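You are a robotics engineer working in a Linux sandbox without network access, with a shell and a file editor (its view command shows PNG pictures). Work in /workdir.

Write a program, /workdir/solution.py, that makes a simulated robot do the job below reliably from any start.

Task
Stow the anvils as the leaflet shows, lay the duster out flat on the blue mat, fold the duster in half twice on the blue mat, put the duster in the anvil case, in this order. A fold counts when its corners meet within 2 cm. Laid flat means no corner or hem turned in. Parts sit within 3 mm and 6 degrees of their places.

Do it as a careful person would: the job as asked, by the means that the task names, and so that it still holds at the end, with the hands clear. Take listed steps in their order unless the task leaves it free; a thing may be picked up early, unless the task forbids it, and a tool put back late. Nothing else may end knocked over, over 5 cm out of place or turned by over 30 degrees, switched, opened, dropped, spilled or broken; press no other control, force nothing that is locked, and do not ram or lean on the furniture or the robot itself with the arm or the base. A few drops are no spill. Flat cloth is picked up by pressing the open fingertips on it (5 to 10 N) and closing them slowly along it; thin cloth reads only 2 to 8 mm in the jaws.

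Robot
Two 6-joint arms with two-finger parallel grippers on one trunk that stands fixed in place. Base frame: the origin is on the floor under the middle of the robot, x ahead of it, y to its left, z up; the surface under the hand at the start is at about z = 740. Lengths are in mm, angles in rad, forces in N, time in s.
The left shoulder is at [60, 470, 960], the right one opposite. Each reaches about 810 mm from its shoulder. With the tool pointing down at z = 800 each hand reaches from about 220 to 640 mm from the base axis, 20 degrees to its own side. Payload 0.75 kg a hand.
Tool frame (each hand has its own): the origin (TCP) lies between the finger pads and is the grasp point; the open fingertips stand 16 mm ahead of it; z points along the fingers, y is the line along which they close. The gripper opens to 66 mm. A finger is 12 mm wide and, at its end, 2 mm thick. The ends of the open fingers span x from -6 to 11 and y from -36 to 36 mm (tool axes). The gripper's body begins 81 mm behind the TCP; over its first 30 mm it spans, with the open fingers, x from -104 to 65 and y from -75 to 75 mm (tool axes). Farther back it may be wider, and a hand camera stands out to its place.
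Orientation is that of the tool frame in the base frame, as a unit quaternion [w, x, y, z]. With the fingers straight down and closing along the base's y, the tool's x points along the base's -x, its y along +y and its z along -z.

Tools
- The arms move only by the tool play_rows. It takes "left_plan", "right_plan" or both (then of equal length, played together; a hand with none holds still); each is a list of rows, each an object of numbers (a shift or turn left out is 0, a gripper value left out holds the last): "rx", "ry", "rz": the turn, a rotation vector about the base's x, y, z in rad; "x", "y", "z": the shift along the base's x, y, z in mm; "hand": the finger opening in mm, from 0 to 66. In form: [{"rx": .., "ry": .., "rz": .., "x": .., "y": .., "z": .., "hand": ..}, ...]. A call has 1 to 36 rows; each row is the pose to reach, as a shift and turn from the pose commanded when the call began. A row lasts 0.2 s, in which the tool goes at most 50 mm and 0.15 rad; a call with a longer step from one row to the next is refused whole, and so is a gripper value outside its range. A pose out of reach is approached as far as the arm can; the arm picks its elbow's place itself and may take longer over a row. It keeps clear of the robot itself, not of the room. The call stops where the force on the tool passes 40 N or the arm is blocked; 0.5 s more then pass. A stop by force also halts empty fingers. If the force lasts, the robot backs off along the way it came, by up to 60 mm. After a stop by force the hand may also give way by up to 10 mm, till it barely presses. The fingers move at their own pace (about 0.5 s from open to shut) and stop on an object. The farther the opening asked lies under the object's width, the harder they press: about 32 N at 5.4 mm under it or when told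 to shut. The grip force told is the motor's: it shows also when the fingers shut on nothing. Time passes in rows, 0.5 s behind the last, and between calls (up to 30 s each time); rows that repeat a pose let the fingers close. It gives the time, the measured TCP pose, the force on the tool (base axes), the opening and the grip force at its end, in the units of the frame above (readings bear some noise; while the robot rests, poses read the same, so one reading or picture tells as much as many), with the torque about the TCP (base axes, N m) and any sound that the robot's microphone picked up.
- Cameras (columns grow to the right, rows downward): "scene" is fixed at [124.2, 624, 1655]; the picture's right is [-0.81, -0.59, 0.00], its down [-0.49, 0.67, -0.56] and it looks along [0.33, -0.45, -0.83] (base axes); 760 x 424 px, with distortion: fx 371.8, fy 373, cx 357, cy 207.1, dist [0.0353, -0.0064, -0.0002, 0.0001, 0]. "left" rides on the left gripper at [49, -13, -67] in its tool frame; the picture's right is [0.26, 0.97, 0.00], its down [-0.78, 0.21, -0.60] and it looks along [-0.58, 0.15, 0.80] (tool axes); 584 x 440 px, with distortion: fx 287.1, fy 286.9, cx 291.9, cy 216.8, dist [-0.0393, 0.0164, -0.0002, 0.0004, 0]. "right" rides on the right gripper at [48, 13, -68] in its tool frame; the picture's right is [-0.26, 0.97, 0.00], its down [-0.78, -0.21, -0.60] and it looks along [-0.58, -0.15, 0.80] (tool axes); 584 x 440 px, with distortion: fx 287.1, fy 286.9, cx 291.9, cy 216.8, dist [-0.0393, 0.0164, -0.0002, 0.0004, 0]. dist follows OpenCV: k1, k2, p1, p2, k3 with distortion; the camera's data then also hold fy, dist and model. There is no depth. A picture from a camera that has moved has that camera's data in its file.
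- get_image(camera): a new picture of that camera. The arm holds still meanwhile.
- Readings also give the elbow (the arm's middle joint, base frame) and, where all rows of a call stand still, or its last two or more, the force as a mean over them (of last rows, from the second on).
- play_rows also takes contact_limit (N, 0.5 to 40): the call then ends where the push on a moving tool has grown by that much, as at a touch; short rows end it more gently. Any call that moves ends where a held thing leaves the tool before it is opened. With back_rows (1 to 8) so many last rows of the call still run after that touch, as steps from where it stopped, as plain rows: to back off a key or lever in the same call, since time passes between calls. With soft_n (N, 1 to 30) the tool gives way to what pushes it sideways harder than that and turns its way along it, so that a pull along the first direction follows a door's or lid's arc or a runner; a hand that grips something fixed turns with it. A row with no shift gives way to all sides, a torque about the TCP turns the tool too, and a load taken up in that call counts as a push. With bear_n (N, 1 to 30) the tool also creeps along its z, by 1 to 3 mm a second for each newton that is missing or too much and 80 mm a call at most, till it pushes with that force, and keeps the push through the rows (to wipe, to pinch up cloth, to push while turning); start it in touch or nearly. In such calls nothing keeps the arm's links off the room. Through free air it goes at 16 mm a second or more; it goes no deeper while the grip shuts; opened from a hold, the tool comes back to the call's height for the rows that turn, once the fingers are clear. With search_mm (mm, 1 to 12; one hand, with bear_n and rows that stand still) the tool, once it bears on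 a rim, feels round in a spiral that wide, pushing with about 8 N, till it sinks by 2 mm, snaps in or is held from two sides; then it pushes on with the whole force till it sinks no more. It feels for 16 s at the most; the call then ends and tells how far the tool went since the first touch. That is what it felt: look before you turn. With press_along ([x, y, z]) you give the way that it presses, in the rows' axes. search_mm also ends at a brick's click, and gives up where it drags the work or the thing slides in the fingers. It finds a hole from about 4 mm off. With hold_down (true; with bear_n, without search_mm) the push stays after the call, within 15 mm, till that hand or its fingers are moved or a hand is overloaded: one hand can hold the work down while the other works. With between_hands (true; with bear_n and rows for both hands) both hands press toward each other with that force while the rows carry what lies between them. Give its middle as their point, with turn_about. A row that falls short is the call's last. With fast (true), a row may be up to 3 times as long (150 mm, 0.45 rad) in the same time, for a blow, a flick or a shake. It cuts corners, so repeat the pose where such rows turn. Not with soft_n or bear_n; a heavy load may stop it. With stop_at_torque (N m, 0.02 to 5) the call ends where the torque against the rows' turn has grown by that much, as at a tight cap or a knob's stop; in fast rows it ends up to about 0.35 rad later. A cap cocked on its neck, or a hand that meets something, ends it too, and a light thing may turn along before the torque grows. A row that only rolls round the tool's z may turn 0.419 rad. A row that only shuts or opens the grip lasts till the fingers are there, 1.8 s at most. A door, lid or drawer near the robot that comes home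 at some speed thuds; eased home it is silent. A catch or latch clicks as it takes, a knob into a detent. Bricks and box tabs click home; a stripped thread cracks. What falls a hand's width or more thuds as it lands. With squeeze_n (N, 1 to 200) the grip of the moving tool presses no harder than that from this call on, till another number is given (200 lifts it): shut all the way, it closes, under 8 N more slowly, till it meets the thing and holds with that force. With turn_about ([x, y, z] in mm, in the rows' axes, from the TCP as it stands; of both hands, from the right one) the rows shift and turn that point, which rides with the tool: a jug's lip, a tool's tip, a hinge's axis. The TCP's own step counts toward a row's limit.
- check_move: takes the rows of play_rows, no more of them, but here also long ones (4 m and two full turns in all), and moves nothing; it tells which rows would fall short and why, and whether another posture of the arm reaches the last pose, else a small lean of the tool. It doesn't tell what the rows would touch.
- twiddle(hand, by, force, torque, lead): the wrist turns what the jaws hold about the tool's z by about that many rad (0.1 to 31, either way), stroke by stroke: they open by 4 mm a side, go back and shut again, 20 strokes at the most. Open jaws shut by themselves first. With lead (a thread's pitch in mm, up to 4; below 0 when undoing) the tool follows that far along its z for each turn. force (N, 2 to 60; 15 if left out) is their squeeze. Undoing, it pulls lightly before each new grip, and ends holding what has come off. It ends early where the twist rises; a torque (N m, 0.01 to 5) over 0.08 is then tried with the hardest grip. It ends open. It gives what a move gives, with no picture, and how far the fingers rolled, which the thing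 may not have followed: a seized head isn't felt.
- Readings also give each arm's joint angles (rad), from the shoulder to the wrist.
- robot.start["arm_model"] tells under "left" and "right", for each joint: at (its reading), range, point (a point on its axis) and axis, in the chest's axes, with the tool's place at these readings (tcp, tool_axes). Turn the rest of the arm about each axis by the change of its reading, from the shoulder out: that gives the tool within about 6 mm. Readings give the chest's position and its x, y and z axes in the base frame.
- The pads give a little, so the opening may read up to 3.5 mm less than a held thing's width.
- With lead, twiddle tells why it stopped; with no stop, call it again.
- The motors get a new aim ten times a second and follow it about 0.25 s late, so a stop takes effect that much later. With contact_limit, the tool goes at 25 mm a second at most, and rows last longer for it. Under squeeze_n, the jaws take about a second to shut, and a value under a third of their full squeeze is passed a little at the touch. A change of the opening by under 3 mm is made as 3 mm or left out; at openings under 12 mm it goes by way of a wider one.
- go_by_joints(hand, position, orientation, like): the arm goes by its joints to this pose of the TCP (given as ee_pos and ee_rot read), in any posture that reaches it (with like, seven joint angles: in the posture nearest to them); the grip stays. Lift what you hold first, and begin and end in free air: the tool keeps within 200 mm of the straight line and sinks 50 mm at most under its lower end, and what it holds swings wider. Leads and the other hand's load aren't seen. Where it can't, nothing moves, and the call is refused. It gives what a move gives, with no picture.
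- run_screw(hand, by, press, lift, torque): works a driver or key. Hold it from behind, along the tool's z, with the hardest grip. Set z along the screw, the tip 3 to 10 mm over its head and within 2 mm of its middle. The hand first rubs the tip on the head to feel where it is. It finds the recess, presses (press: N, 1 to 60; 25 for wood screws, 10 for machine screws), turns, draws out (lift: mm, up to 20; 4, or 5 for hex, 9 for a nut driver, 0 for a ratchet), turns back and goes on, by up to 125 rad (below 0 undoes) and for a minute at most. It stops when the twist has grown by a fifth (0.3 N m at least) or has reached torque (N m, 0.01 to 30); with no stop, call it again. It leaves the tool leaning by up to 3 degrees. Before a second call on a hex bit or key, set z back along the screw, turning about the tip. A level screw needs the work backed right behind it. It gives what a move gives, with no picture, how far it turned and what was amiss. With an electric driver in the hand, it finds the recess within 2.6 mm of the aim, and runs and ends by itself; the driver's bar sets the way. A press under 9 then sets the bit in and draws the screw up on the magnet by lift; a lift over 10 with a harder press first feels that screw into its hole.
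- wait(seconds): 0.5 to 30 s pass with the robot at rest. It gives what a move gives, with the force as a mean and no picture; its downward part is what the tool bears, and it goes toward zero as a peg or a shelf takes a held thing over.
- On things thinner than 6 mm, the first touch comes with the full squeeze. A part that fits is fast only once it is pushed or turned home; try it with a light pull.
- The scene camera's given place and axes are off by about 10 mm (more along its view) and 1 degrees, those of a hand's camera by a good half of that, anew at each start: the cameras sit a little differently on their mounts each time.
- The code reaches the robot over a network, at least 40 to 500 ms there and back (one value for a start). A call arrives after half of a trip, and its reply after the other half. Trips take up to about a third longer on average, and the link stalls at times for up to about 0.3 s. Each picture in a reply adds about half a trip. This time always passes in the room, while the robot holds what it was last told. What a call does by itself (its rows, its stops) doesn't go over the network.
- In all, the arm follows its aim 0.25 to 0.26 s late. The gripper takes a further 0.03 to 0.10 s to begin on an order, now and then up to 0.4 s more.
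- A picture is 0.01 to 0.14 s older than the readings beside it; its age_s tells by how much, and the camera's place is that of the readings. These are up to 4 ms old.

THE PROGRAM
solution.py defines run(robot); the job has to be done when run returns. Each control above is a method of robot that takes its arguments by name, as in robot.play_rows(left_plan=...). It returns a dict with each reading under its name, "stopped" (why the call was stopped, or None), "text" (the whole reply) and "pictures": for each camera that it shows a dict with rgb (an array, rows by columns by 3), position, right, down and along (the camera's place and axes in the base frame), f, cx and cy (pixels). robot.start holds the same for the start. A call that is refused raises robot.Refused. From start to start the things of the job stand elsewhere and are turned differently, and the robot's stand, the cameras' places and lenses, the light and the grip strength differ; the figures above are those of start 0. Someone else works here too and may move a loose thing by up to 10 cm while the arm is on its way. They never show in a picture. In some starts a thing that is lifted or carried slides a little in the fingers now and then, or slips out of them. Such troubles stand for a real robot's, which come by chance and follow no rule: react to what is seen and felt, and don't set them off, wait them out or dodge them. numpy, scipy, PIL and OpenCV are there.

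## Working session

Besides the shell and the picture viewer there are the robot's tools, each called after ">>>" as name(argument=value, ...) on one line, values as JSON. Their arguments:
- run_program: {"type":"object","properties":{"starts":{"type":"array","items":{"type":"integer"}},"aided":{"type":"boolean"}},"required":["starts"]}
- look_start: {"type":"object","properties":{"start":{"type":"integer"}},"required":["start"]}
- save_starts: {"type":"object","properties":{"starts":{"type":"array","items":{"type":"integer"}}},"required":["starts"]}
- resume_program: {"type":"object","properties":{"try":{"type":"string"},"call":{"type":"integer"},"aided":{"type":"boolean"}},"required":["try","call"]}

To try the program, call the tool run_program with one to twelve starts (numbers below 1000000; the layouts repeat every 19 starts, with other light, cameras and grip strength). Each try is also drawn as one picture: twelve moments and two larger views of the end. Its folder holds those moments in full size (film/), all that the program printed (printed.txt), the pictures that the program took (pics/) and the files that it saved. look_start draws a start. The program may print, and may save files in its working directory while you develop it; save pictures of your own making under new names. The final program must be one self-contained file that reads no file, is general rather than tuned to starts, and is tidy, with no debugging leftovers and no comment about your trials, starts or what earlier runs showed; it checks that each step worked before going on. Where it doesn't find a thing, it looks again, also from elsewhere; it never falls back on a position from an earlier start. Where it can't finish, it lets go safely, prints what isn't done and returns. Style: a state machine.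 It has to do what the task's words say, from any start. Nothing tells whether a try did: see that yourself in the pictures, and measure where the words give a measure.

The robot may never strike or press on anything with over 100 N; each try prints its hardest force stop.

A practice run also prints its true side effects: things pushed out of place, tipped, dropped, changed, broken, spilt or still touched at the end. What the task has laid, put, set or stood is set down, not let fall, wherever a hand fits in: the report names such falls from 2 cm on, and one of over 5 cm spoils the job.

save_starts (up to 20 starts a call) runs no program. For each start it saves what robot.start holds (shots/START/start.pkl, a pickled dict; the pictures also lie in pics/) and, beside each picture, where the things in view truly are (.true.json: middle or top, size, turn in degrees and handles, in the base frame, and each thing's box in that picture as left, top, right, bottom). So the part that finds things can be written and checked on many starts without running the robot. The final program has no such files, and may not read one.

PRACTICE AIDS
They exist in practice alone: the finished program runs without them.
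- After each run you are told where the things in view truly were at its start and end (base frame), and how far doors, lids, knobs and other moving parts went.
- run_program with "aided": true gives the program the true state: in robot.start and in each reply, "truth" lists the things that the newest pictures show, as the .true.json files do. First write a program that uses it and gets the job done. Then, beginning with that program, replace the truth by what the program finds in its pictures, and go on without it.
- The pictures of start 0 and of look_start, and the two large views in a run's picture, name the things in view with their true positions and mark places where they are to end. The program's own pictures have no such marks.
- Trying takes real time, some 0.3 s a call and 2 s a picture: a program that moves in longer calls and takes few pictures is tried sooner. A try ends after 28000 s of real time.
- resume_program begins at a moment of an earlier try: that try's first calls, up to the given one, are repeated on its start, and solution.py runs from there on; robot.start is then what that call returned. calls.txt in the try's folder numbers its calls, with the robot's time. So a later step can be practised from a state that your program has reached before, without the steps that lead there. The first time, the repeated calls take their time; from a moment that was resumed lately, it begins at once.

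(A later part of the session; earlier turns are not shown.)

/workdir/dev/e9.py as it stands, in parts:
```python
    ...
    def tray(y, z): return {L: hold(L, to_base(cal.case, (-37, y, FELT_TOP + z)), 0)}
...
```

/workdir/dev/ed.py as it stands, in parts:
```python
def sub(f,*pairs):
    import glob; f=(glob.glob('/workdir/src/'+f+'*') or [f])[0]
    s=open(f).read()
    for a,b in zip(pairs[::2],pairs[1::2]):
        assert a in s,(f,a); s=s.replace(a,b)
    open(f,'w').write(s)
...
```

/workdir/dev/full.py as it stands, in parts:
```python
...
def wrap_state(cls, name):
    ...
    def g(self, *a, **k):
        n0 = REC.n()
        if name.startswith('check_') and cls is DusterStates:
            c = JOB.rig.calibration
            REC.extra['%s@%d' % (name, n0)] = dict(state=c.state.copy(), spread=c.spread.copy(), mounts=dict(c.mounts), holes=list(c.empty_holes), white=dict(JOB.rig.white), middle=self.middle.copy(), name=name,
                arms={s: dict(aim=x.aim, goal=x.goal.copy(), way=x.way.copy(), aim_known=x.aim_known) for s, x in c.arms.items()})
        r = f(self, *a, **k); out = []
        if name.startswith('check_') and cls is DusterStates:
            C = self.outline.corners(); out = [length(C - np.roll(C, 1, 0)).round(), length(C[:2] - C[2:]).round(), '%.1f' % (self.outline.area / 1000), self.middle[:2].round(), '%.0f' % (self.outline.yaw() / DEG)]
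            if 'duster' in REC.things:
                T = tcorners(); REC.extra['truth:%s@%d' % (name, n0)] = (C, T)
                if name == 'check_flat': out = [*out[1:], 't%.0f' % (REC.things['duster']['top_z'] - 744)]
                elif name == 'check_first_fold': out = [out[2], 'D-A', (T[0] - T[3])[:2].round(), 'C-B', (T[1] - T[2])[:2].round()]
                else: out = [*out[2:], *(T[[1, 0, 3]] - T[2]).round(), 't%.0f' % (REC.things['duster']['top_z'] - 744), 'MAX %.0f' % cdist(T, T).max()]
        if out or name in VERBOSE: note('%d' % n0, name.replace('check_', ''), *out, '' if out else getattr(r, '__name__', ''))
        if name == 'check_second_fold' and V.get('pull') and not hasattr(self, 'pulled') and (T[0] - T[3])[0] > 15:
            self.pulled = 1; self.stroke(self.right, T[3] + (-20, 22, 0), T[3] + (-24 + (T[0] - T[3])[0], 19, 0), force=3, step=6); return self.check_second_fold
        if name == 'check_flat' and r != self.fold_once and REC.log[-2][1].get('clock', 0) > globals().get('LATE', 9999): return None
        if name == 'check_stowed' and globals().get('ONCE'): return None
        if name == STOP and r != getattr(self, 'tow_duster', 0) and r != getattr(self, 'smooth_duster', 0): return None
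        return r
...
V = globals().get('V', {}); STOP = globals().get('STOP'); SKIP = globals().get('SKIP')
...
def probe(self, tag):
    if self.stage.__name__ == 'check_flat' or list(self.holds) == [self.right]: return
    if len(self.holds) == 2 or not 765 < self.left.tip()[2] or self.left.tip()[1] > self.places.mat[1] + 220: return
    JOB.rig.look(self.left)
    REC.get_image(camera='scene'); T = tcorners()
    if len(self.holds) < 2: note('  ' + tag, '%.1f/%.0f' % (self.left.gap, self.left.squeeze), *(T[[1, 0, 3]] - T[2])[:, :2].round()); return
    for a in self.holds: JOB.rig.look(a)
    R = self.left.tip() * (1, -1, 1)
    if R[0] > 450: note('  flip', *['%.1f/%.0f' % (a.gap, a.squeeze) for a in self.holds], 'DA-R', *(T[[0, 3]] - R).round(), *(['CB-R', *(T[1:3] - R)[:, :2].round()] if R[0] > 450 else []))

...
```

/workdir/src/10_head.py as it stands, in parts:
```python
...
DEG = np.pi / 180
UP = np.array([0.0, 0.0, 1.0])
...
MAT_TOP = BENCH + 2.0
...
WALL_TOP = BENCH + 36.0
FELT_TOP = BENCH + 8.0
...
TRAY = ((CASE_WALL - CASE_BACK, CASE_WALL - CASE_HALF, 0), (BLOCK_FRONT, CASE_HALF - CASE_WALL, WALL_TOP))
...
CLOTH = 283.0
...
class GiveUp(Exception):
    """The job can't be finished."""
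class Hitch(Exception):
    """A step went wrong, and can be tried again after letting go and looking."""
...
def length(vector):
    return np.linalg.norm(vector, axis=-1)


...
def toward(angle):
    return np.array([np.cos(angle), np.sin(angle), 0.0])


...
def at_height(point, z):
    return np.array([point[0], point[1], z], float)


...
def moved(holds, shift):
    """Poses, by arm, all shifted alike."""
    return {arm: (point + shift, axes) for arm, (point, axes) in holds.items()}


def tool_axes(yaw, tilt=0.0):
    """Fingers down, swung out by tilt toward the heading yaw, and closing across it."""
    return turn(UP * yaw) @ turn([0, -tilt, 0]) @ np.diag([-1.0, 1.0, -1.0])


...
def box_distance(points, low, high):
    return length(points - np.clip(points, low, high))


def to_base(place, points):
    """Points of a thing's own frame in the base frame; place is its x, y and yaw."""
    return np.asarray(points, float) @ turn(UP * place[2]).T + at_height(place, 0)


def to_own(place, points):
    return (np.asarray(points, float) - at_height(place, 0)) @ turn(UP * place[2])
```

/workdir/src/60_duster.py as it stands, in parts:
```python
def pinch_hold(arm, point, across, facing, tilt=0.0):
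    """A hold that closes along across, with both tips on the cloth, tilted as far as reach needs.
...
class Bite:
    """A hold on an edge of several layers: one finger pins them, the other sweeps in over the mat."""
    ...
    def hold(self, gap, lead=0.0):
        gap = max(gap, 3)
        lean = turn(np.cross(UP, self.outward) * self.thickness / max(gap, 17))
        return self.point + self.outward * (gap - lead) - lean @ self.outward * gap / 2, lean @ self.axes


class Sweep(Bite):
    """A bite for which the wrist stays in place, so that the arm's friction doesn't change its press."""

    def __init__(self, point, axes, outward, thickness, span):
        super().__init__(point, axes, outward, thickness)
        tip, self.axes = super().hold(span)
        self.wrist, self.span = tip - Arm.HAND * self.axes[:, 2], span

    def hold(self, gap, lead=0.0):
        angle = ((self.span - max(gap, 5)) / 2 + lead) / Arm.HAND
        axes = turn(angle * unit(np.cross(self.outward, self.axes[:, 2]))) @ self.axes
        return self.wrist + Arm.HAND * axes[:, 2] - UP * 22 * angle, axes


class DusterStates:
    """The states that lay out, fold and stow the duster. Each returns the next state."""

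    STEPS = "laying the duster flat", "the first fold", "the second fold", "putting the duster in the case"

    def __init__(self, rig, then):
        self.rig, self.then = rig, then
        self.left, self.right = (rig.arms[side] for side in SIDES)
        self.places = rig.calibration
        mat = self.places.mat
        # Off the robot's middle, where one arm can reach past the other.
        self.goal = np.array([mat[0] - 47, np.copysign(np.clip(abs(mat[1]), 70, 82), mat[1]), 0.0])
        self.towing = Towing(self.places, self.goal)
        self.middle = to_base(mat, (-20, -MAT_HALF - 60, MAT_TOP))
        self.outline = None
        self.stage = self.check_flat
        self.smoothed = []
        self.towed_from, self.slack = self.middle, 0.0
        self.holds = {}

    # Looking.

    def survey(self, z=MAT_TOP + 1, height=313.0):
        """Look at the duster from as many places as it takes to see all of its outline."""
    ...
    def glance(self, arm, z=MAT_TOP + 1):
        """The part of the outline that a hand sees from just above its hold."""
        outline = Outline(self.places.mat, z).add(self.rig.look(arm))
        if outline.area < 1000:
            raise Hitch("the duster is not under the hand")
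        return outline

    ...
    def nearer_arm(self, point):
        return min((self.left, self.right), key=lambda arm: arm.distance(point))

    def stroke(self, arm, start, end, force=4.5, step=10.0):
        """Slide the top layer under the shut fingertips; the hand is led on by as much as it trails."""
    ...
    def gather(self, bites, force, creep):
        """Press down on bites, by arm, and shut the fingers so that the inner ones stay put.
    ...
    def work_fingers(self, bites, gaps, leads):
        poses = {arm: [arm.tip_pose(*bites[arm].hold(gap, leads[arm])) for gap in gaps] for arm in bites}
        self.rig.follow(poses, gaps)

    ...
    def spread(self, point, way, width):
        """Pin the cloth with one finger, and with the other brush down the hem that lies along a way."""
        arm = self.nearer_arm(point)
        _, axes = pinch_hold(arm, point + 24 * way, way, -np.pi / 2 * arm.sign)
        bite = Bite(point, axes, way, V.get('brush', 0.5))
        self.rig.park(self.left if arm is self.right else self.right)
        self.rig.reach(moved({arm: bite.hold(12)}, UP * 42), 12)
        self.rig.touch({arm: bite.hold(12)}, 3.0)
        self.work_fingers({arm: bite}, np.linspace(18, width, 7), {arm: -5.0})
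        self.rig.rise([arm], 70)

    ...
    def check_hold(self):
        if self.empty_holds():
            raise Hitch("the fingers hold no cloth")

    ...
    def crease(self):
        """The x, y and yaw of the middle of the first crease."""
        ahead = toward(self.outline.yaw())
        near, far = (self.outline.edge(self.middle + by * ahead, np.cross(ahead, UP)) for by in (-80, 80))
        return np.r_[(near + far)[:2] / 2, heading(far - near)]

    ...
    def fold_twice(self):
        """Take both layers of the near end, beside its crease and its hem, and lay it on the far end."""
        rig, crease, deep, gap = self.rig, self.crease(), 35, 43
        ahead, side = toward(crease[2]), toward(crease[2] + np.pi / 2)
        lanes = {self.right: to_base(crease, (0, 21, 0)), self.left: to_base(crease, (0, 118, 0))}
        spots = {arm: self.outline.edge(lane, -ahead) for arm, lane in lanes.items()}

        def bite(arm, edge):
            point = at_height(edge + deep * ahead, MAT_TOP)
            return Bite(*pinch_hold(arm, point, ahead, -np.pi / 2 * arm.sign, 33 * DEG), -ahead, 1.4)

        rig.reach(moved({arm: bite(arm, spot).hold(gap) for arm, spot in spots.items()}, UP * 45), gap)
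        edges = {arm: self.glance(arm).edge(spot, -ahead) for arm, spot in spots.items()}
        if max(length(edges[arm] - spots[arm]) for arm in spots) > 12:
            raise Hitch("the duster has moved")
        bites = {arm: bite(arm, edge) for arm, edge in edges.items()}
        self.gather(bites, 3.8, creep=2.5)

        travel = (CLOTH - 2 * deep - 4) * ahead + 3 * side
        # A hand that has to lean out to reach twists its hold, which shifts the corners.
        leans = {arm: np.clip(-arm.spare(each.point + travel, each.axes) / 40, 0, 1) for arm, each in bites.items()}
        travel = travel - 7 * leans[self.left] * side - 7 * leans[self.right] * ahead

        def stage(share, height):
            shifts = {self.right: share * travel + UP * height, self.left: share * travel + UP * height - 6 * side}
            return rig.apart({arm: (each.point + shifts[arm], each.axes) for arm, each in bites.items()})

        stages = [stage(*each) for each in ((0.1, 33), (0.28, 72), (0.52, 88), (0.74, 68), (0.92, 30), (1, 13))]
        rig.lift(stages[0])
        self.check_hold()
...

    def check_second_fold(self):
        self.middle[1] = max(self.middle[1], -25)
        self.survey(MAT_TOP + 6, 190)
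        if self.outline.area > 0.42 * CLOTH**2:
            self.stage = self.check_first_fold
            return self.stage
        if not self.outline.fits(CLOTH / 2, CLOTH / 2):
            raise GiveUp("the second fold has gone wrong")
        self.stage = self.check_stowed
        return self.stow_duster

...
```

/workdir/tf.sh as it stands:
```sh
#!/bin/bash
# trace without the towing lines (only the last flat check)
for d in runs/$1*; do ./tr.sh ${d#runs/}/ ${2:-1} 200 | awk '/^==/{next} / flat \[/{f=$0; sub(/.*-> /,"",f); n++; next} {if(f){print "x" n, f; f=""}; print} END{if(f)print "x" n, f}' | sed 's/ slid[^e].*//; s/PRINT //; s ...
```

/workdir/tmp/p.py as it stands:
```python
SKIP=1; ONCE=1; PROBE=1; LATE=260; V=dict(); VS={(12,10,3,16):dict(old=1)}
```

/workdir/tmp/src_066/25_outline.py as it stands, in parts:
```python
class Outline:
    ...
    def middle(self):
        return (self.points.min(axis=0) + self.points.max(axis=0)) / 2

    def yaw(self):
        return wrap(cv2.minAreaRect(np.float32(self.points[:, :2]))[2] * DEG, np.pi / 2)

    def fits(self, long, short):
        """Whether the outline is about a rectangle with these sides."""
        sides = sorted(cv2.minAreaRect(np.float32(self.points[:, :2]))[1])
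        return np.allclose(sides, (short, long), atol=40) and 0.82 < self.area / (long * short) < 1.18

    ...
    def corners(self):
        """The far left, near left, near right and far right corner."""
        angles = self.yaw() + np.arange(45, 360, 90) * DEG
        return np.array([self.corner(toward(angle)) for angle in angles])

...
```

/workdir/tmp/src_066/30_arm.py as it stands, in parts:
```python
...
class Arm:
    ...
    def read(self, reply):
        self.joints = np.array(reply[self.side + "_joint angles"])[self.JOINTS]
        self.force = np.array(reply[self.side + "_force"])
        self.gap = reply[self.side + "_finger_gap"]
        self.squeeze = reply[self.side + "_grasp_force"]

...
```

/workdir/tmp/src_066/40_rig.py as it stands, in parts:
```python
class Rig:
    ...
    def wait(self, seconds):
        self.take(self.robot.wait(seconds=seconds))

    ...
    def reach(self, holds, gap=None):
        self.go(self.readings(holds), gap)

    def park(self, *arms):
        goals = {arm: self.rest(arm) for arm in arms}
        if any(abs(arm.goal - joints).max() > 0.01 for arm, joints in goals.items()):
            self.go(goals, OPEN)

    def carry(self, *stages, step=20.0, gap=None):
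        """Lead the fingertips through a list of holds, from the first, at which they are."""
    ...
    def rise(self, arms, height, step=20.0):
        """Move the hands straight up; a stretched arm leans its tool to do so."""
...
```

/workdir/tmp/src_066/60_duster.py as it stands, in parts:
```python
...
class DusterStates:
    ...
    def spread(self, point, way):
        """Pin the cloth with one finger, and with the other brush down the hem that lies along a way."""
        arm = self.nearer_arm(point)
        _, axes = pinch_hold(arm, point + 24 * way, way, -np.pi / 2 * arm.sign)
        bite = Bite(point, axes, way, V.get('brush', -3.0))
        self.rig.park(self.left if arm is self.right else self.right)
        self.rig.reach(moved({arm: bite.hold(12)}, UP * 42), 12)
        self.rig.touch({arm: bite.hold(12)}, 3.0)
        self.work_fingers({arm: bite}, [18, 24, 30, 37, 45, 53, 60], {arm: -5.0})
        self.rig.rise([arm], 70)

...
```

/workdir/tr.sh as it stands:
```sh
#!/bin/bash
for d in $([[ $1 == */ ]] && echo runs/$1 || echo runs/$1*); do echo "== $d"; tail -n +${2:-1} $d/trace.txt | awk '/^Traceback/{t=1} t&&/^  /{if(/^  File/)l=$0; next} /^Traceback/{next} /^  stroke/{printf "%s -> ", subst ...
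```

```bash
cd /workdir; cp -r src tmp/src_068; cat > tmp/e.py <<'E'
import sys; sys.path.insert(0,'dev')
from ed import *
s=open('src/60_duster.py').read()
a=s.index('class Sweep'); b=s.index('class DusterStates'); s=s[:a]+s[b:]
a=s.index('    def check_second_fold'); s=s[:a]+'''    def overhangs(self):
        """How far the top half reaches beyond the bottom half's far end, on the right and on the left."""
        x, y, _ = to_own(self.far_end, self.outline.points).T
        return np.array([x[abs(y - lane) < 28].max() - 3 for lane in (-40, 40)])

    def check_second_fold(self):
        self.middle[1] = max(self.middle[1], -25)
        self.survey(MAT_TOP + 6, 190)
        if self.outline.area > 0.42 * CLOTH**2:
            self.stage = self.check_first_fold
            return self.stage
        if not self.outline.fits(CLOTH / 2, CLOTH / 2):
            raise GiveUp("the second fold has gone wrong")
        return self.square_fold if self.overhangs().max() > 9 and self.squarings < 3 else self.stow_duster

    def square_fold(self):
        """Slide the top half back by as much as it overhangs."""
        right, left = np.maximum(self.overhangs(), 0)
        lane, shift = 40 * (left - right) / (left + right), max(right, left) + V.get('more', 0)
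        self.squarings += 1
        start, end = to_base(self.far_end, [(shift - 40, lane, 0), (-40, lane, 0)])
        self.stroke(self.nearer_arm(start), start, end, force=3.5, step=6)
        return self.stage

    # Putting it away.

    def stow_duster(self):
        """Lift the duster by its second crease, which holds all four layers, and lay it in the tray."""
        arm, rig, case = self.left, self.rig, self.places.case
        ahead, deep, gap = toward(self.outline.yaw()), V.get('deep', 32), 52
        edge = self.outline.edge(self.middle + (0, np.clip(-50 - self.middle[1], 0, 15), 0), -ahead)
        _, axes = pinch_hold(arm, edge + (deep - 8) * ahead, ahead, -np.pi / 2)

        def bite(edge):
            return Bite(at_height(edge + deep * ahead, MAT_TOP + 1), axes, -ahead, 4.0)

        rig.park(self.right)
        rig.reach(moved({arm: bite(edge).hold(gap)}, UP * 60), gap)
        closer = self.glance(arm, MAT_TOP + 12).edge(edge, -ahead)
        if length((closer - edge)[:2]) > 20:
            raise Hitch("the duster has moved")
        self.gather({arm: bite(closer)}, V.get('press', 3.5), creep=0.0)
        hanging = moved(self.holds, np.array([0, 20, WALL_TOP + CLOTH / 2 - 12 - MAT_TOP]))
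        rig.carry(self.holds, moved(self.holds, UP * 90), hanging, step=12)
        self.check_hold()

        # The loose end touches down first, and the rest is laid toward the front wall.
        tilt = np.arccos(-axes[2, 2])
        path = [(30, 160), (30, 118), *V.get('lay', [(-5, 92), (-50, 52)])]
        holds = [(to_base(case, (x, 0, FELT_TOP + z)), tool_axes(case[2] - np.pi / 2, tilt)) for x, z in path]
        holds.append((to_base(case, (deep - 114, 0, FELT_TOP + 10)), tool_axes(case[2] - np.pi / 2, min(tilt, 24 * DEG))))
        bites = [Bite(*hold, -toward(case[2]), 4.0) for hold in holds]
        stages = [{arm: each.hold(0)} for each in bites]
        rig.carry(hanging, stages[0], step=14)
        rig.wait(1.0)
        self.check_hold()
        rig.carry(*stages, step=10)
        self.middle, self.holds, self.stage = to_base(case, (-40, 0, FELT_TOP)), {}, self.check_stowed
        self.work_fingers({arm: bites[-1]}, [14, 20, 26, 32], Counter())
        rig.rise([arm], 60)
        return self.brush_hem

    def brush_hem(self):
        corner = to_own(self.places.case, self.survey(FELT_TOP + 6, 190)[0])
        x, y = np.clip(corner[:2] - (55, 23), -60, (-5, 70))
        self.spread(to_base(self.places.case, (x, y, FELT_TOP + 3)), toward(self.places.case[2]), min(39 - x, 60))
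        return self.stage

    def check_stowed(self):
        self.survey(FELT_TOP + 6, 190)
        if not self.outline.fits(CLOTH / 2, CLOTH / 2):
            raise GiveUp("the duster has come unfolded")
        inside = box_distance(to_own(self.places.case, self.outline.points), *TRAY).max() < 5
        return self.then if inside else self.stow_duster


'''
open('src/60_duster.py','w').write(s)
sub('60',"V.get('brush', 0.5)","V.get('brush', -3.0)",
"""        self.holds = {}

    # Looking.""","""        self.far_end, self.squarings = None, 0
        self.holds = {}

    # Looking.""",
"""        spots = {arm: self.outline.edge(lane, -ahead) for arm, lane in lanes.items()}
""","""        spots = {arm: self.outline.edge(lane, -ahead) for arm, lane in lanes.items()}
        self.far_end = at_height(self.outline.corners()[[0, 3]].mean(axis=0), crease[2])
""",
"travel = travel - 7 * leans[self.left] * side - 7 * leans[self.right] * ahead","travel = travel - leans[self.left] * (7 * side + 5 * ahead) - 2 * leans[self.right] * ahead")
E
python tmp/e.py; sed -i "s/if name == 'check_stowed' and globals().get('ONCE'): return None/if name == 'check_second_fold': note('  over', self.overhangs().round())\n        if name == 'check_stowed' and globals().get('ONCE'): return None/; s/ or self.left.tip()\[1\] > self.places.mat\[1\] + 220: return/: return/" dev/full.py
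echo "SKIP=1; ONCE=1; PROBE=1; LATE=260; V=dict(); VS={(12,10,3,16,5,9):dict(lay=[(5,103),(-30,82),(-62,50)])}" > tmp/p.py; ./mk.sh tmp/p.py dev/full.py; cat dev/mock.py | head -70; python dev/mock.py 2>&1 | tail -30 | cut -c1-200
```

```text
# kinematic dry run of the duster states with an ideal robot and a rectangular outline
import sys; sys.path.insert(0,'/workdir/dev')
from util import *
source(globals()); V={}
L=pickle.load(open('/workdir/runs/052_start10/log.pkl','rb')); X=extra('052_start10')
def make(yc,st):
    rig=Rig(type('R',(),{'start':L[0][1]})); c=rig.calibration; c.state[:]=st; c.mat[:]=(485,yc,0); c.case[:]=(525,yc+320,0); rig.worst={}
    def play(paths,gaps=None,**k):
        for i,qs in enumerate(zip(*paths.values())):
            for a,q in zip(paths,qs):
                w=rig.worst; w['jump']=min(w.get('jump',0),-abs(q-a.goal).max()*57); cmd=a.command(q); a.joints=q; a.force=np.array([0,0,20]); a.squeeze=20; a.aim_known=True
                if gaps is not None: a.gap=max(7,gaps[i] if np.ndim(gaps) else gaps)
                P,R=a.body(q,a.gap); O=to_own(c.case,P)
                for k,v in dict(plat=(box_distance(P,*PLATFORM)-R).min(),case=min((box_distance(O,*b)-R).min() for b in CASE_BOXES),anvil=(box_distance(O,(85,-91,0),(115,91,812))-R).min(),rise=-abs(a.pose(q)[1][2,1])*57*(a.tip()[2]<760)*(a.sign>0),elbow=q[2]*57,wrist=q[4]*57,leaf=(705+0.3*(P[:,2]-740)-P[:,0]-R).min()).items(): w[k]=min(v,w.get(k,999))
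            w['room']=min(w.get('room',999),rig.room({a:a.goal for a in rig.arms.values()},max(a.gap for a in paths),True))
    rig.play=play; rig.wait=lambda s:0
    for a in rig.arms.values(): a.goal=a.joints=rig.rest(a); a.aim_known=True
    d=DusterStates(rig,None); d.glance=lambda *a:d.outline; return rig,d
def rect(d,c,w,h):
    o=Outline(d.places.mat,743); C=np.array([[w,h,0],[-w,h,0],[-w,-h,0],[w,-h,0]])/2+[*c,743]
    o.points=np.vstack([np.linspace(C[i-1],C[i],300) for i in range(4)]); o.hidden=np.zeros(1200,bool); o.ranges=np.zeros(1200); o.area=w*h; d.outline=o; d.middle=o.middle()
if __name__=='__main__':
  for yc in(-125,-75,-25,25):
    rig,d=make(yc,X[61]['state']); y=(0.55*yc-52 if yc<0 else 0)+62
    for f,a in((d.fold_once,(d.goal[:2],282,282)),(d.fold_twice,((444,y),282,141)),(d.stow_duster,((515,y),141,141))):
        rect(d,*a); rig.park(*rig.arms.values()); rig.worst={}
        try: f()
        except Hitch as e: print('HITCH',e)
        print(yc,f.__name__,{k:round(v) for k,v in rig.worst.items()})
    print('spare',d.left.spare(np.array([548,y+51,742.]),tool_axes(-np.pi/2,33*DEG)))
-125 fold_once {'jump': -9, 'plat': 14, 'case': 111, 'anvil': 106, 'rise': -8, 'elbow': 36, 'wrist': 45, 'leaf': 118, 'room': 33}
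-125 fold_twice {'jump': -9, 'plat': 51, 'case': 10, 'anvil': 34, 'rise': -11, 'elbow': 39, 'wrist': 18, 'leaf': 107, 'room': 29}
-125 stow_duster {'jump': -5, 'plat': 121, 'case': 6, 'anvil': 80, 'rise': -13, 'elbow': 56, 'wrist': 18, 'leaf': 175, 'room': 174}
spare -30.818392872224194
-75 fold_once {'jump': -8, 'plat': 14, 'case': 127, 'anvil': 121, 'rise': -1, 'elbow': 36, 'wrist': 37, 'leaf': 124, 'room': 30}
-75 fold_twice {'jump': -7, 'plat': 51, 'case': 21, 'anvil': 43, 'rise': -10, 'elbow': 42, 'wrist': 17, 'leaf': 105, 'room': 30}
-75 stow_duster {'jump': -5, 'plat': 121, 'case': 6, 'anvil': 79, 'rise': -13, 'elbow': 53, 'wrist': 19, 'leaf': 180, 'room': 174}
spare -14.883517512981939
-25 fold_once {'jump': -8, 'plat': 14, 'case': 144, 'anvil': 137, 'rise': 0, 'elbow': 37, 'wrist': 27, 'leaf': 128, 'room': 28}
-25 fold_twice {'jump': -7, 'plat': 51, 'case': 42, 'anvil': 52, 'rise': -10, 'elbow': 45, 'wrist': 17, 'leaf': 101, 'room': 31}
-25 stow_duster {'jump': -5, 'plat': 122, 'case': 7, 'anvil': 79, 'rise': -13, 'elbow': 52, 'wrist': 18, 'leaf': 185, 'room': 177}
spare 0.1798988189523243
25 fold_once {'jump': -7, 'plat': 18, 'case': 122, 'anvil': 123, 'rise': -11, 'elbow': 37, 'wrist': 38, 'leaf': 130, 'room': 38}
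25 fold_twice {'jump': -7, 'plat': 51, 'case': 40, 'anvil': 41, 'rise': -10, 'elbow': 37, 'wrist': 19, 'leaf': 102, 'room': 28}
25 stow_duster {'jump': -5, 'plat': 125, 'case': 7, 'anvil': 78, 'rise': -13, 'elbow': 56, 'wrist': 22, 'leaf': 187, 'room': 207}
spare 32.24212615588681
```

>>> run_program(starts=[95,98,100,102,103,104,105,107,108,109,110,111], aided=true)

```text
start 95: the program ran to its end; ended at 313 s after 168 calls; force stops 0; side effects: none; picture: runs/069_start95/film.png
truly, at the start (base frame, mm): flat anvil middle [344.0, 333.0, 760.0], turned -102.0 degrees; vee anvil middle [315.0, 491.0, 763.0], turned 25.0 degrees; ball anvil middle [454.0, 552.0, 765.0], turned -93.0 degrees; spot anvil middle [284.0, 243.0, 767.0], turned -85.0 degrees; duster middle [484.0, -240.0, 741.0], its own corners [[300.0, -336.0, 741.0], [569.0, -420.0, 742.0], [658.0, -151.0, 743.0], [390.0, -67.0, 743.0]], 100% lying open; blue mat top [485.0, 25.0, 742.0], turned -90.0 degrees; anvil case top [488.0, 345.0, 748.0], turned -90.0 degrees; anvil case middle [525.0, 345.0, 760.0], turned -90.0 degrees
truly, at the end (base frame, mm): flat anvil middle [344.0, 333.0, 760.0], turned -102.0 degrees; vee anvil middle [315.0, 491.0, 763.0], turned 25.0 degrees; ball anvil middle [454.0, 552.0, 765.0], turned -93.0 degrees; spot anvil middle [284.0, 243.0, 767.0], turned -85.0 degrees; duster middle [507.0, 294.0, 766.0], its own corners [[550.0, 422.0, 755.0], [508.0, 384.0, 749.0], [456.0, 186.0, 743.0], [572.0, 210.0, 743.0]], 35% lying open; blue mat top [485.0, 25.0, 742.0], turned -90.0 degrees; anvil case top [488.0, 345.0, 748.0], turned -90.0 degrees; anvil case middle [525.0, 345.0, 760.0], turned -90.0 degrees

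start 98: the program ran to its end; ended at 263 s after 141 calls; force stops 0; side effects: none; picture: runs/069_start98/film.png
truly, at the start (base frame, mm): flat anvil middle [303.0, 350.0, 760.0], turned -96.0 degrees; vee anvil middle [337.0, 555.0, 763.0], turned -157.0 degrees; ball anvil middle [510.0, 568.0, 765.0], turned 74.0 degrees; spot anvil middle [321.0, 433.0, 767.0], turned -15.0 degrees; duster middle [546.0, -207.0, 741.0], its own corners [[472.0, -396.0, 723.0], [729.0, -286.0, 742.0], [618.0, -25.0, 743.0], [361.0, -139.0, 741.0]], 100% lying open; blue mat top [485.0, 75.0, 742.0], turned -90.0 degrees; anvil case top [488.0, 395.0, 748.0], turned -90.0 degrees; anvil case middle [525.0, 395.0, 760.0], turned -90.0 degrees
truly, at the end (base frame, mm): flat anvil middle [303.0, 350.0, 760.0], turned -96.0 degrees; vee anvil middle [337.0, 555.0, 763.0], turned -157.0 degrees; ball anvil middle [510.0, 568.0, 765.0], turned 74.0 degrees; spot anvil middle [321.0, 433.0, 767.0], turned -15.0 degrees; duster middle [485.0, 391.0, 755.0], its own corners [[562.0, 446.0, 761.0], [532.0, 455.0, 749.0], [547.0, 466.0, 749.0], [564.0, 436.0, 761.0]], 27% lying open; blue mat top [485.0, 75.0, 742.0], turned -90.0 degrees; anvil case top [488.0, 395.0, 748.0], turned -90.0 degrees; anvil case middle [525.0, 395.0, 760.0], turned -90.0 degrees

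start 100: the program ran to its end; ended at 283 s after 138 calls; force stops 0; side effects: none; picture: runs/069_start100/film.png
truly, at the start (base frame, mm): flat anvil middle [332.0, 170.0, 760.0], turned -62.0 degrees; vee anvil middle [402.0, 379.0, 763.0], turned 86.0 degrees; ball anvil middle [464.0, 398.0, 765.0], turned 91.0 degrees; spot anvil middle [292.0, 108.0, 767.0], turned -96.0 degrees; duster middle [427.0, -396.0, 741.0], its own corners [[284.0, -545.0, 741.0], [565.0, -540.0, 742.0], [565.0, -256.0, 743.0], [284.0, -261.0, 743.0]], 100% lying open; blue mat top [485.0, -125.0, 742.0], turned -90.0 degrees; anvil case top [488.0, 195.0, 748.0], turned -90.0 degrees; anvil case middle [525.0, 195.0, 760.0], turned -90.0 degrees
truly, at the end (base frame, mm): flat anvil middle [332.0, 170.0, 760.0], turned -62.0 degrees; vee anvil middle [402.0, 379.0, 763.0], turned 86.0 degrees; ball anvil middle [464.0, 398.0, 765.0], turned 91.0 degrees; spot anvil middle [292.0, 108.0, 767.0], turned -96.0 degrees; duster middle [487.0, 190.0, 756.0], its own corners [[542.0, 255.0, 759.0], [542.0, 260.0, 749.0], [559.0, 263.0, 749.0], [561.0, 236.0, 753.0]], 27% lying open; blue mat top [485.0, -125.0, 742.0], turned -90.0 degrees; anvil case top [488.0, 195.0, 748.0], turned -90.0 degrees; anvil case middle [525.0, 195.0, 760.0], turned -90.0 degrees

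start 102: the program ran to its end; ended at 342 s after 183 calls; force stops 0; side effects: none; picture: runs/069_start102/film.png
truly, at the start (base frame, mm): flat anvil middle [291.0, 264.0, 760.0], turned -109.0 degrees; vee anvil middle [445.0, 455.0, 763.0], turned -130.0 degrees; ball anvil middle [340.0, 328.0, 765.0], turned 49.0 degrees; spot anvil middle [307.0, 194.0, 767.0], turned -101.0 degrees; duster middle [468.0, -336.0, 740.0], its own corners [[348.0, -487.0, 708.0], [625.0, -459.0, 742.0], [584.0, -178.0, 743.0], [307.0, -224.0, 743.0]], 100% lying open; blue mat top [485.0, -25.0, 742.0], turned -90.0 degrees; anvil case top [488.0, 295.0, 748.0], turned -90.0 degrees; anvil case middle [525.0, 295.0, 760.0], turned -90.0 degrees
truly, at the end (base frame, mm): flat anvil middle [291.0, 264.0, 760.0], turned -109.0 degrees; vee anvil middle [445.0, 455.0, 763.0], turned -130.0 degrees; ball anvil middle [340.0, 328.0, 765.0], turned 49.0 degrees; spot anvil middle [307.0, 194.0, 767.0], turned -101.0 degrees; duster middle [487.0, 299.0, 753.0], its own corners [[546.0, 369.0, 765.0], [540.0, 348.0, 749.0], [562.0, 361.0, 749.0], [554.0, 359.0, 758.0]], 27% lying open; blue mat top [485.0, -25.0, 742.0], turned -90.0 degrees; anvil case top [488.0, 295.0, 748.0], turned -90.0 degrees; anvil case middle [525.0, 295.0, 760.0], turned -90.0 degrees

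start 103: the program ran to its end; ended at 326 s after 170 calls; force stops 0; side effects: none; picture: runs/069_start103/film.png
truly, at the start (base frame, mm): flat anvil middle [300.0, 152.0, 760.0], turned -82.0 degrees; vee anvil middle [372.0, 379.0, 763.0], turned -30.0 degrees; ball anvil middle [335.0, 251.0, 765.0], turned 136.0 degrees; spot anvil middle [295.0, 94.0, 767.0], turned 74.0 degrees; duster middle [537.0, -456.0, 738.0], its own corners [[441.0, -576.0, 667.0], [709.0, -558.0, 742.0], [630.0, -286.0, 743.0], [361.0, -370.0, 741.0]], 96% lying open; blue mat top [485.0, -125.0, 742.0], turned -90.0 degrees; anvil case top [488.0, 195.0, 748.0], turned -90.0 degrees; anvil case middle [525.0, 195.0, 760.0], turned -90.0 degrees
truly, at the end (base frame, mm): flat anvil middle [300.0, 152.0, 760.0], turned -82.0 degrees; vee anvil middle [372.0, 379.0, 763.0], turned -30.0 degrees; ball anvil middle [335.0, 251.0, 765.0], turned 136.0 degrees; spot anvil middle [295.0, 94.0, 767.0], turned 74.0 degrees; duster middle [512.0, 152.0, 764.0], its own corners [[564.0, 204.0, 753.0], [532.0, 227.0, 749.0], [442.0, 60.0, 743.0], [564.0, 87.0, 784.0]], 30% lying open; blue mat top [485.0, -125.0, 742.0], turned -90.0 degrees; anvil case top [488.0, 195.0, 748.0], turned -90.0 degrees; anvil case middle [525.0, 195.0, 760.0], turned -90.0 degrees

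start 104: the program ran to its end; ended at 272 s after 141 calls; force stops 0; side effects: none; picture: runs/069_start104/film.png
truly, at the start (base frame, mm): flat anvil middle [342.0, 278.0, 760.0], turned -99.0 degrees; vee anvil middle [309.0, 382.0, 763.0], turned 5.0 degrees; ball anvil middle [470.0, 454.0, 765.0], turned 21.0 degrees; spot anvil middle [347.0, 214.0, 767.0], turned -99.0 degrees; duster middle [445.0, -344.0, 740.0], its own corners [[287.0, -476.0, 734.0], [566.0, -481.0, 705.0], [597.0, -221.0, 744.0], [317.0, -195.0, 743.0]], 100% lying open; blue mat top [485.0, -25.0, 742.0], turned -90.0 degrees; anvil case top [488.0, 295.0, 748.0], turned -90.0 degrees; anvil case middle [525.0, 295.0, 760.0], turned -90.0 degrees; leaflet middle [822.0, 64.0, 873.0], turned -90.0 degrees
truly, at the end (base frame, mm): flat anvil middle [342.0, 278.0, 760.0], turned -99.0 degrees; vee anvil middle [309.0, 382.0, 763.0], turned 5.0 degrees; ball anvil middle [470.0, 454.0, 765.0], turned 21.0 degrees; spot anvil middle [347.0, 214.0, 767.0], turned -99.0 degrees; duster middle [433.0, -50.0, 743.0], its own corners [[300.0, -205.0, 743.0], [576.0, -188.0, 744.0], [562.0, 94.0, 743.0], [283.0, 78.0, 743.0]], 100% lying open; blue mat top [485.0, -25.0, 742.0], turned -90.0 degrees; anvil case top [488.0, 295.0, 748.0], turned -90.0 degrees; anvil case middle [525.0, 295.0, 760.0], turned -90.0 degrees

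start 105: the program ran to its end; ended at 278 s after 138 calls; force stops 0; side effects: none; picture: runs/069_start105/film.png
truly, at the start (base frame, mm): flat anvil middle [314.0, 291.0, 760.0], turned 90.0 degrees; vee anvil middle [487.0, 513.0, 763.0], turned -97.0 degrees; ball anvil middle [331.0, 349.0, 765.0], turned -163.0 degrees; spot anvil middle [402.0, 444.0, 767.0], turned 95.0 degrees; duster middle [520.0, -275.0, 741.0], its own corners [[395.0, -440.0, 741.0], [674.0, -402.0, 742.0], [641.0, -121.0, 743.0], [362.0, -158.0, 743.0]], 100% lying open; blue mat top [485.0, -25.0, 742.0], turned -90.0 degrees; anvil case top [488.0, 295.0, 748.0], turned -90.0 degrees; anvil case middle [525.0, 295.0, 760.0], turned -90.0 degrees
truly, at the end (base frame, mm): flat anvil middle [314.0, 291.0, 760.0], turned 90.0 degrees; vee anvil middle [487.0, 513.0, 763.0], turned -97.0 degrees; ball anvil middle [331.0, 349.0, 765.0], turned -163.0 degrees; spot anvil middle [402.0, 444.0, 767.0], turned 95.0 degrees; duster middle [485.0, 294.0, 754.0], its own corners [[539.0, 363.0, 764.0], [538.0, 342.0, 749.0], [561.0, 355.0, 749.0], [548.0, 359.0, 755.0]], 26% lying open; anvil case top [488.0, 295.0, 748.0], turned -90.0 degrees; anvil case middle [525.0, 295.0, 760.0], turned -90.0 degrees

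start 107: the program ran to its end; ended at 269 s after 133 calls; force stops 0; side effects: none; picture: runs/069_start107/film.png
truly, at the start (base frame, mm): flat anvil middle [311.0, 203.0, 760.0], turned -113.0 degrees; vee anvil middle [361.0, 377.0, 763.0], turned -47.0 degrees; ball anvil middle [484.0, 415.0, 765.0], turned 87.0 degrees; spot anvil middle [315.0, 99.0, 767.0], turned -71.0 degrees; duster middle [481.0, -409.0, 741.0], its own corners [[334.0, -554.0, 741.0], [616.0, -556.0, 742.0], [623.0, -273.0, 743.0], [341.0, -270.0, 743.0]], 100% lying open; blue mat top [485.0, -125.0, 742.0], turned -90.0 degrees; anvil case top [488.0, 195.0, 748.0], turned -90.0 degrees; anvil case middle [525.0, 195.0, 760.0], turned -90.0 degrees
truly, at the end (base frame, mm): flat anvil middle [311.0, 203.0, 760.0], turned -113.0 degrees; vee anvil middle [361.0, 377.0, 763.0], turned -47.0 degrees; ball anvil middle [484.0, 415.0, 765.0], turned 87.0 degrees; spot anvil middle [315.0, 99.0, 767.0], turned -71.0 degrees; duster middle [479.0, 196.0, 757.0], its own corners [[536.0, 260.0, 764.0], [533.0, 246.0, 749.0], [557.0, 255.0, 749.0], [548.0, 243.0, 769.0]], 25% lying open; blue mat top [485.0, -125.0, 742.0], turned -90.0 degrees; anvil case top [488.0, 195.0, 748.0], turned -90.0 degrees; anvil case middle [525.0, 195.0, 760.0], turned -90.0 degrees

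start 108: the program ran to its end; ended at 287 s after 151 calls; force stops 0; side effects: none; picture: runs/069_start108/film.png
truly, at the start (base frame, mm): flat anvil middle [312.0, 223.0, 760.0], turned -93.0 degrees; vee anvil middle [311.0, 330.0, 763.0], turned 54.0 degrees; ball anvil middle [324.0, 406.0, 765.0], turned -50.0 degrees; spot anvil middle [292.0, 152.0, 767.0], turned -79.0 degrees; duster middle [540.0, -428.0, 734.0], its own corners [[354.0, -520.0, 733.0], [618.0, -519.0, 637.0], [718.0, -352.0, 741.0], [452.0, -257.0, 745.0]], 88% lying open; blue mat top [485.0, -75.0, 742.0], turned -90.0 degrees; anvil case top [488.0, 245.0, 748.0], turned -90.0 degrees; anvil case middle [525.0, 245.0, 760.0], turned -90.0 degrees
truly, at the end (base frame, mm): flat anvil middle [312.0, 223.0, 760.0], turned -93.0 degrees; vee anvil middle [311.0, 330.0, 763.0], turned 54.0 degrees; ball anvil middle [324.0, 406.0, 765.0], turned -50.0 degrees; spot anvil middle [292.0, 152.0, 767.0], turned -79.0 degrees; duster middle [485.0, 236.0, 754.0], its own corners [[549.0, 302.0, 765.0], [551.0, 287.0, 749.0], [558.0, 302.0, 749.0], [564.0, 283.0, 761.0]], 27% lying open; blue mat top [485.0, -75.0, 742.0], turned -90.0 degrees; anvil case top [488.0, 245.0, 748.0], turned -90.0 degrees; anvil case middle [525.0, 245.0, 760.0], turned -90.0 degrees

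start 109: the program ran to its end; ended at 305 s after 146 calls; force stops 0; side effects: none; picture: runs/069_start109/film.png
truly, at the start (base frame, mm): flat anvil middle [290.0, 165.0, 760.0], turned -98.0 degrees; vee anvil middle [392.0, 418.0, 763.0], turned 86.0 degrees; ball anvil middle [300.0, 245.0, 765.0], turned -101.0 degrees; spot anvil middle [346.0, 164.0, 767.0], turned -105.0 degrees; duster middle [553.0, -424.0, 740.0], its own corners [[365.0, -511.0, 741.0], [629.0, -587.0, 703.0], [732.0, -344.0, 741.0], [468.0, -247.0, 743.0]], 100% lying open; blue mat top [485.0, -125.0, 742.0], turned -90.0 degrees; anvil case top [488.0, 195.0, 748.0], turned -90.0 degrees; anvil case middle [525.0, 195.0, 760.0], turned -90.0 degrees
truly, at the end (base frame, mm): flat anvil middle [290.0, 165.0, 760.0], turned -98.0 degrees; vee anvil middle [392.0, 418.0, 763.0], turned 86.0 degrees; ball anvil middle [300.0, 245.0, 765.0], turned -101.0 degrees; spot anvil middle [346.0, 164.0, 767.0], turned -105.0 degrees; duster middle [487.0, 182.0, 758.0], its own corners [[541.0, 252.0, 761.0], [538.0, 229.0, 749.0], [552.0, 255.0, 749.0], [551.0, 236.0, 755.0]], 26% lying open; blue mat top [485.0, -125.0, 742.0], turned -90.0 degrees; anvil case top [488.0, 195.0, 748.0], turned -90.0 degrees; anvil case middle [525.0, 195.0, 760.0], turned -90.0 degrees

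start 110: the program ran to its end; ended at 384 s after 204 calls; force stops 0; side effects: none; picture: runs/069_start110/film.png
truly, at the start (base frame, mm): flat anvil middle [382.0, 478.0, 760.0], turned -124.0 degrees; vee anvil middle [306.0, 382.0, 763.0], turned -98.0 degrees; ball anvil middle [312.0, 297.0, 765.0], turned -10.0 degrees; spot anvil middle [345.0, 242.0, 767.0], turned -94.0 degrees; duster middle [437.0, -294.0, 741.0], its own corners [[254.0, -390.0, 741.0], [523.0, -475.0, 741.0], [613.0, -206.0, 743.0], [344.0, -121.0, 743.0]], 100% lying open; blue mat top [485.0, -25.0, 742.0], turned -90.0 degrees; anvil case top [488.0, 295.0, 748.0], turned -90.0 degrees; anvil case middle [525.0, 295.0, 760.0], turned -90.0 degrees; brass test panel middle [697.0, 630.0, 810.0], turned -90.0 degrees; red terminal nut middle [620.0, 645.0, 751.0], turned 90.0 degrees
truly, at the end (base frame, mm): flat anvil middle [382.0, 478.0, 760.0], turned -124.0 degrees; vee anvil middle [306.0, 382.0, 763.0], turned -98.0 degrees; ball anvil middle [312.0, 297.0, 765.0], turned -10.0 degrees; spot anvil middle [345.0, 242.0, 767.0], turned -94.0 degrees; duster middle [519.0, 236.0, 768.0], its own corners [[557.0, 316.0, 749.0], [498.0, 317.0, 749.0], [538.0, 109.0, 743.0], [562.0, 151.0, 749.0]], 28% lying open; blue mat top [485.0, -25.0, 742.0], turned -90.0 degrees; anvil case top [488.0, 295.0, 748.0], turned -90.0 degrees; anvil case middle [525.0, 295.0, 760.0], turned -90.0 degrees

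start 111: the program ran to its end; ended at 342 s after 160 calls; force stops 0; side effects: none; picture: runs/069_start111/film.png
truly, at the start (base frame, mm): flat anvil middle [348.0, 309.0, 760.0], turned -92.0 degrees; vee anvil middle [470.0, 465.0, 763.0], turned -107.0 degrees; ball anvil middle [310.0, 400.0, 765.0], turned -49.0 degrees; spot anvil middle [354.0, 219.0, 767.0], turned -111.0 degrees; duster middle [484.0, -308.0, 741.0], its own corners [[316.0, -428.0, 741.0], [594.0, -475.0, 741.0], [645.0, -196.0, 743.0], [368.0, -149.0, 743.0]], 100% lying open; blue mat top [485.0, -25.0, 742.0], turned -90.0 degrees; anvil case top [488.0, 295.0, 748.0], turned -90.0 degrees; anvil case middle [525.0, 295.0, 760.0], turned -90.0 degrees
truly, at the end (base frame, mm): flat anvil middle [348.0, 309.0, 760.0], turned -92.0 degrees; vee anvil middle [470.0, 465.0, 763.0], turned -107.0 degrees; ball anvil middle [310.0, 400.0, 765.0], turned -49.0 degrees; spot anvil middle [354.0, 219.0, 767.0], turned -111.0 degrees; duster middle [495.0, 299.0, 757.0], its own corners [[566.0, 359.0, 761.0], [532.0, 352.0, 749.0], [557.0, 364.0, 749.0], [565.0, 354.0, 758.0]], 26% lying open; blue mat top [485.0, -25.0, 742.0], turned -90.0 degrees; anvil case top [488.0, 295.0, 748.0], turned -90.0 degrees; anvil case middle [525.0, 295.0, 760.0], turned -90.0 degrees
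```

```bash
cd /workdir; cat > ts.sh <<'E'
#!/bin/bash
./tf.sh $1 1 ${2:-110} | sed 's/CDA-B//; s/  */ /g; s/\. / /g; s/\.\]/]/g; s/\[ /[/g' | tr '\n' '|' | sed 's/layout/\nL/g; s/ |/|/g'; echo
E
chmod +x ts.sh; ./ts.sh 069
```

```text
L 5 lay=[(5,103),(-30,82),(-62,50)]|x5 52 flat [401 392] 76.0 [444 -85] -0 t3|71 first 38.5 D-A [3 6] C-B [1 -16]| freed [2 -17 0] [2 -5 3] [-24 -9 17] MAX 32|98 second 19.6 [517 -62] 0 [2 -17 0] [2 -5 3] [-13 -11 16] t25 MAX 23| over [-2 -8]| hangs 3.5/28 [-4 -12] [26 6] [22 -12]| hangs 3.5/28 [-2 -12] [27 7] [23 -11]| [123] CLOSE {'left case': 6}| freed [18 -3 0] [20 23 4] [0 5 12] MAX 31|133 stowed 19.5 [491 189] 0 [17 -3 0] [19 24 4] [0 5 10] t39 MAX 31|
L 7|x5 53 flat [396 386] 74.4 [438 -131] -3 t12|l [-119 123] 33@133 -> 57 smooth_duster check_flat|x7 78 flat [401 387] 74.9 [450 -81] 2 t10|r [112 -119] 32@-42 -> 83 smooth_duster check_flat|x9 101 flat [397 395] 76.2 [444 -65] -0 t0|119 first 38.5 D-A [3 4] C-B [2 -4]| freed [2 -4 2] [-3 1 12] [-27 -3 22] MAX 35|146 second 18.6 [519 -10] 5 [2 -4 2] [-2 -2 5] [-8 -4 14] t24 MAX 17| over [-2 -8]| hangs 3.5/22 [17 -10] [28 -15] [41 -28]| hangs 3.5/22 [18 -7] [30 -13] [44 -26]| freed [21 -14 0] [12 -12 10] [3 -21 18] MAX 28|178 stowed 19.3 [495 291] -1 [22 -13 0] [14 -11 9] [6 -21 16] t33 MAX 27|
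L 8|x8 85 flat [395 396] 76.2 [441 -92] -2 t0|102 first 38.4 D-A [2 3] C-B [-0 -2]| [124] CLOSE {'left case': 6}| freed [-1 -4 1] [-3 6 17] [-12 12 19] MAX 26|131 second 18.5 [529 -67] 0 [-1 -4 1] [4 4 14] [2 9 17] t24 MAX 21| over [1 3]| hangs 9.1/22 [19 24] [41 16] [58 9]| hangs 9.1/22 [-92 183] [30 185] [41 40]| [155] CLOSE {'left case': 6}| freed [-86 169 -5] [51 164 12] [33 21 3] MAX 191| [166] CLOSE {'left case': 3}| [169] Stopped: the duster has come unfolded Not done: putting the duster in the case.|169 let_go check_stowed|
L 9 lay=[(5,103),(-30,82),(-62,50)]|x10 101 flat [401 388] 74.9 [459 -95] 3 t9|l [-121 123] 31@139 -> 108 smooth_duster check_flat|x12 133 flat [395 395] 76.2 [434 -61] 3 t0|
L 10 lay=[(5,103),(-30,82),(-62,50)]|x5 57 flat [396 394] 76.0 [433 -57] -3 t0|75 first 38.9 D-A [3 3] C-B [2 -6]| freed [-0 -8 2] [-3 -2 7] [-23 1 19] MAX 30|102 second 18.6 [520 -4] 1 [-1 -8 1] [-2 -2 3] [-8 0 14] t25 MAX 17| over [1 -11]| hangs 3.1/34 [8 9] [21 -4] [48 -16]| hangs 3.1/33 [8 9] [18 -1] [47 -15]| freed [22 -15 0] [10 -18 6] [-0 -21 16] MAX 28|133 stowed 20.0 [484 297] 0 [23 -13 0] [10 -17 6] [1 -21 15] t36 MAX 28|
L 12 lay=[(5,103),(-30,82),(-62,50)]|x4 47 flat [401 393] 75.9 [455 -81] 1 t3|66 first 38.6 D-A [3 2] C-B [3 -3]| freed [1 -1 2] [-10 9 20] [-23 6 19] MAX 30|94 second 18.4 [523 -66] 5 [1 -1 2] [-10 8 19] [-16 0 19] t24 MAX 25| over [-4 -9]| hangs 3.3/30 [18 -9] [50 -8] [49 -25]| hangs 3.3/29 [16 -5] [49 -4] [50 -20]| [118] CLOSE {'left case': 6}| freed [24 -9 0] [15 6 24] [5 -12 16] MAX 30|128 stowed 17.7 [488 196] -2 [24 -9 0] [15 3 20] [3 -14 15] t45 MAX 26|
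L 13|x1 9 flat [396 332] 63.4 [535 -390] -21 t1|14 lift_corner check_flat|x3 34 flat [397 382] 75.6 [525 -275] -35 t9|r [-114 122] 39@101 -> 38 smooth_duster check_flat|x6 69 flat [400 388] 75.1 [436 -78] -0 t8|86 first 38.4 D-A [11 2] C-B [4 -3]| freed [3 -3 1] [8 3 13] [-7 3 21] MAX 23|116 second 18.3 [524 -35] -0 [3 -3 1] [10 2 10] [7 4 15] t26 MAX 17| over [2 4]| hangs 3.1/33 [6 -13] [28 2] [30 -17]| hangs 3.1/33 [9 -14] [31 1] [34 -18]| [139] CLOSE {'left case': 6}| freed [7 -16 0] [13 2 11] [-4 -14 20] MAX 25|148 stowed 19.9 [493 238] -5 [7 -15 0] [13 4 12] [-2 -15 16] t41 MAX 25|
L 14|x5 55 flat [400 391] 75.8 [436 -94] -1 t4| EMPTY 67 right|77 first 38.8 D-A [7 3] C-B [3 -15]| freed [2 -12 16] [4 1 18] [-20 -1 24] MAX 31|105 second 18.9 [517 -68] -1 [3 -12 17] [4 0 18] [-8 -6 24] t23 MAX 26| over [-9 -6]| hangs 5.2/21 [5 -20] [28 -1] [38 -19]| hangs 5.2/22 [4 -19] [28 -1] [38 -19]| [130] CLOSE {'left case': 6}| freed [13 -26 0] [13 -8 6] [0 -23 14] MAX 29|141 stowed 20.1 [492 178] 4 [14 -26 0] [13 -7 6] [3 -23 12] t38 MAX 30|
L 15|x2 22 flat [398 376] 73.5 [459 -233] -15 t17|r [-117 122] 48@122 -> 26 smooth_duster check_flat|x10 121 flat [400 389] 75.3 [438 -69] -2 t7|139 first 40.5 D-A [18 -30] C-B [17 -4]| freed [17 -5 0] [9 -16 12] [23 18 8] MAX 37|167 second 20.2 [520 -2] 0 [18 -3 0] [12 -16 10] [26 22 4] t30 MAX 41| over [2 4]| hangs 8.6/19 [36 25] [15 18] [9 18]| hangs 8.6/19 [-0 231] [13 190] [1 15]| freed [47 211 -6] [71 166 -3] [58 3 1] MAX 216| [203] Stopped: the duster has come unfolded Not done: putting the duster in the case.|203 let_go check_stowed|
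L 16 lay=[(5,103),(-30,82),(-62,50)]|x6 76 flat [402 389] 75.3 [444 -65] -2 t7|94 first 38.8 D-A [5 3] C-B [3 -5]| freed [0 -7 2] [6 5 5] [-22 -3 18] MAX 32|122 second 18.2 [527 -10] 2 [1 -7 2] [6 5 4] [-1 -1 14] t24 MAX 14| over [2 -5]| hangs 10.7/21 [3 -4] [37 -13] [60 -25]| hangs 10.7/22 [2 -5] [35 -11] [59 -22]| freed [5 -9 0] [39 -5 16] [36 -10 28] MAX 47| [154] CLOSE {'left case': 4}|155 stowed 20.0 [505 297] -3 [25 -12 0] [33 -2 9] [34 -7 12] t41 MAX 37|
L 0|x7 83 flat [398 396] 76.1 [443 66] -1 t0|99 first 38.3 D-A [2 5] C-B [1 -4]| freed [0 -3 1] [5 -3 17] [-31 -10 20] MAX 38|130 second 19.3 [530 61] -3 [-1 -3 1] [11 -4 12] [-8 -11 18] t26 MAX 23| over [-1 7]| hangs 8.4/20 [80 18] [91 17] [67 -10]| hangs 8.4/20 [-67 194] [69 174] [57 -7]| freed [-47 198 -6] [69 174 -6] [42 -39 7] MAX 253| [167] Stopped: the duster has come unfolded Not done: putting the duster in the case.|167 let_go check_stowed|
L 3 lay=[(5,103),(-30,82),(-62,50)]|x5 57 flat [397 396] 76.3 [435 71] -1 t0|76 first 38.5 D-A [1 4] C-B [0 -8]| freed [-2 -8 0] [-6 3 19] [-18 -6 19] MAX 27|102 second 18.4 [521 59] -0 [-2 -8 0] [4 2 15] [2 -5 15] t25 MAX 19| over [-0 -0]| hangs 2.9/33 [15 -5] [50 13] [55 3]| hangs 2.9/33 [13 -3] [50 13] [55 3]| freed [14 -10 0] [33 19 12] [30 9 12] MAX 40| [135] CLOSE {'left case': 3}|136 stowed 19.9 [490 384] -8 [15 -11 0] [32 19 12] [30 9 12] t38 MAX 39|
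```

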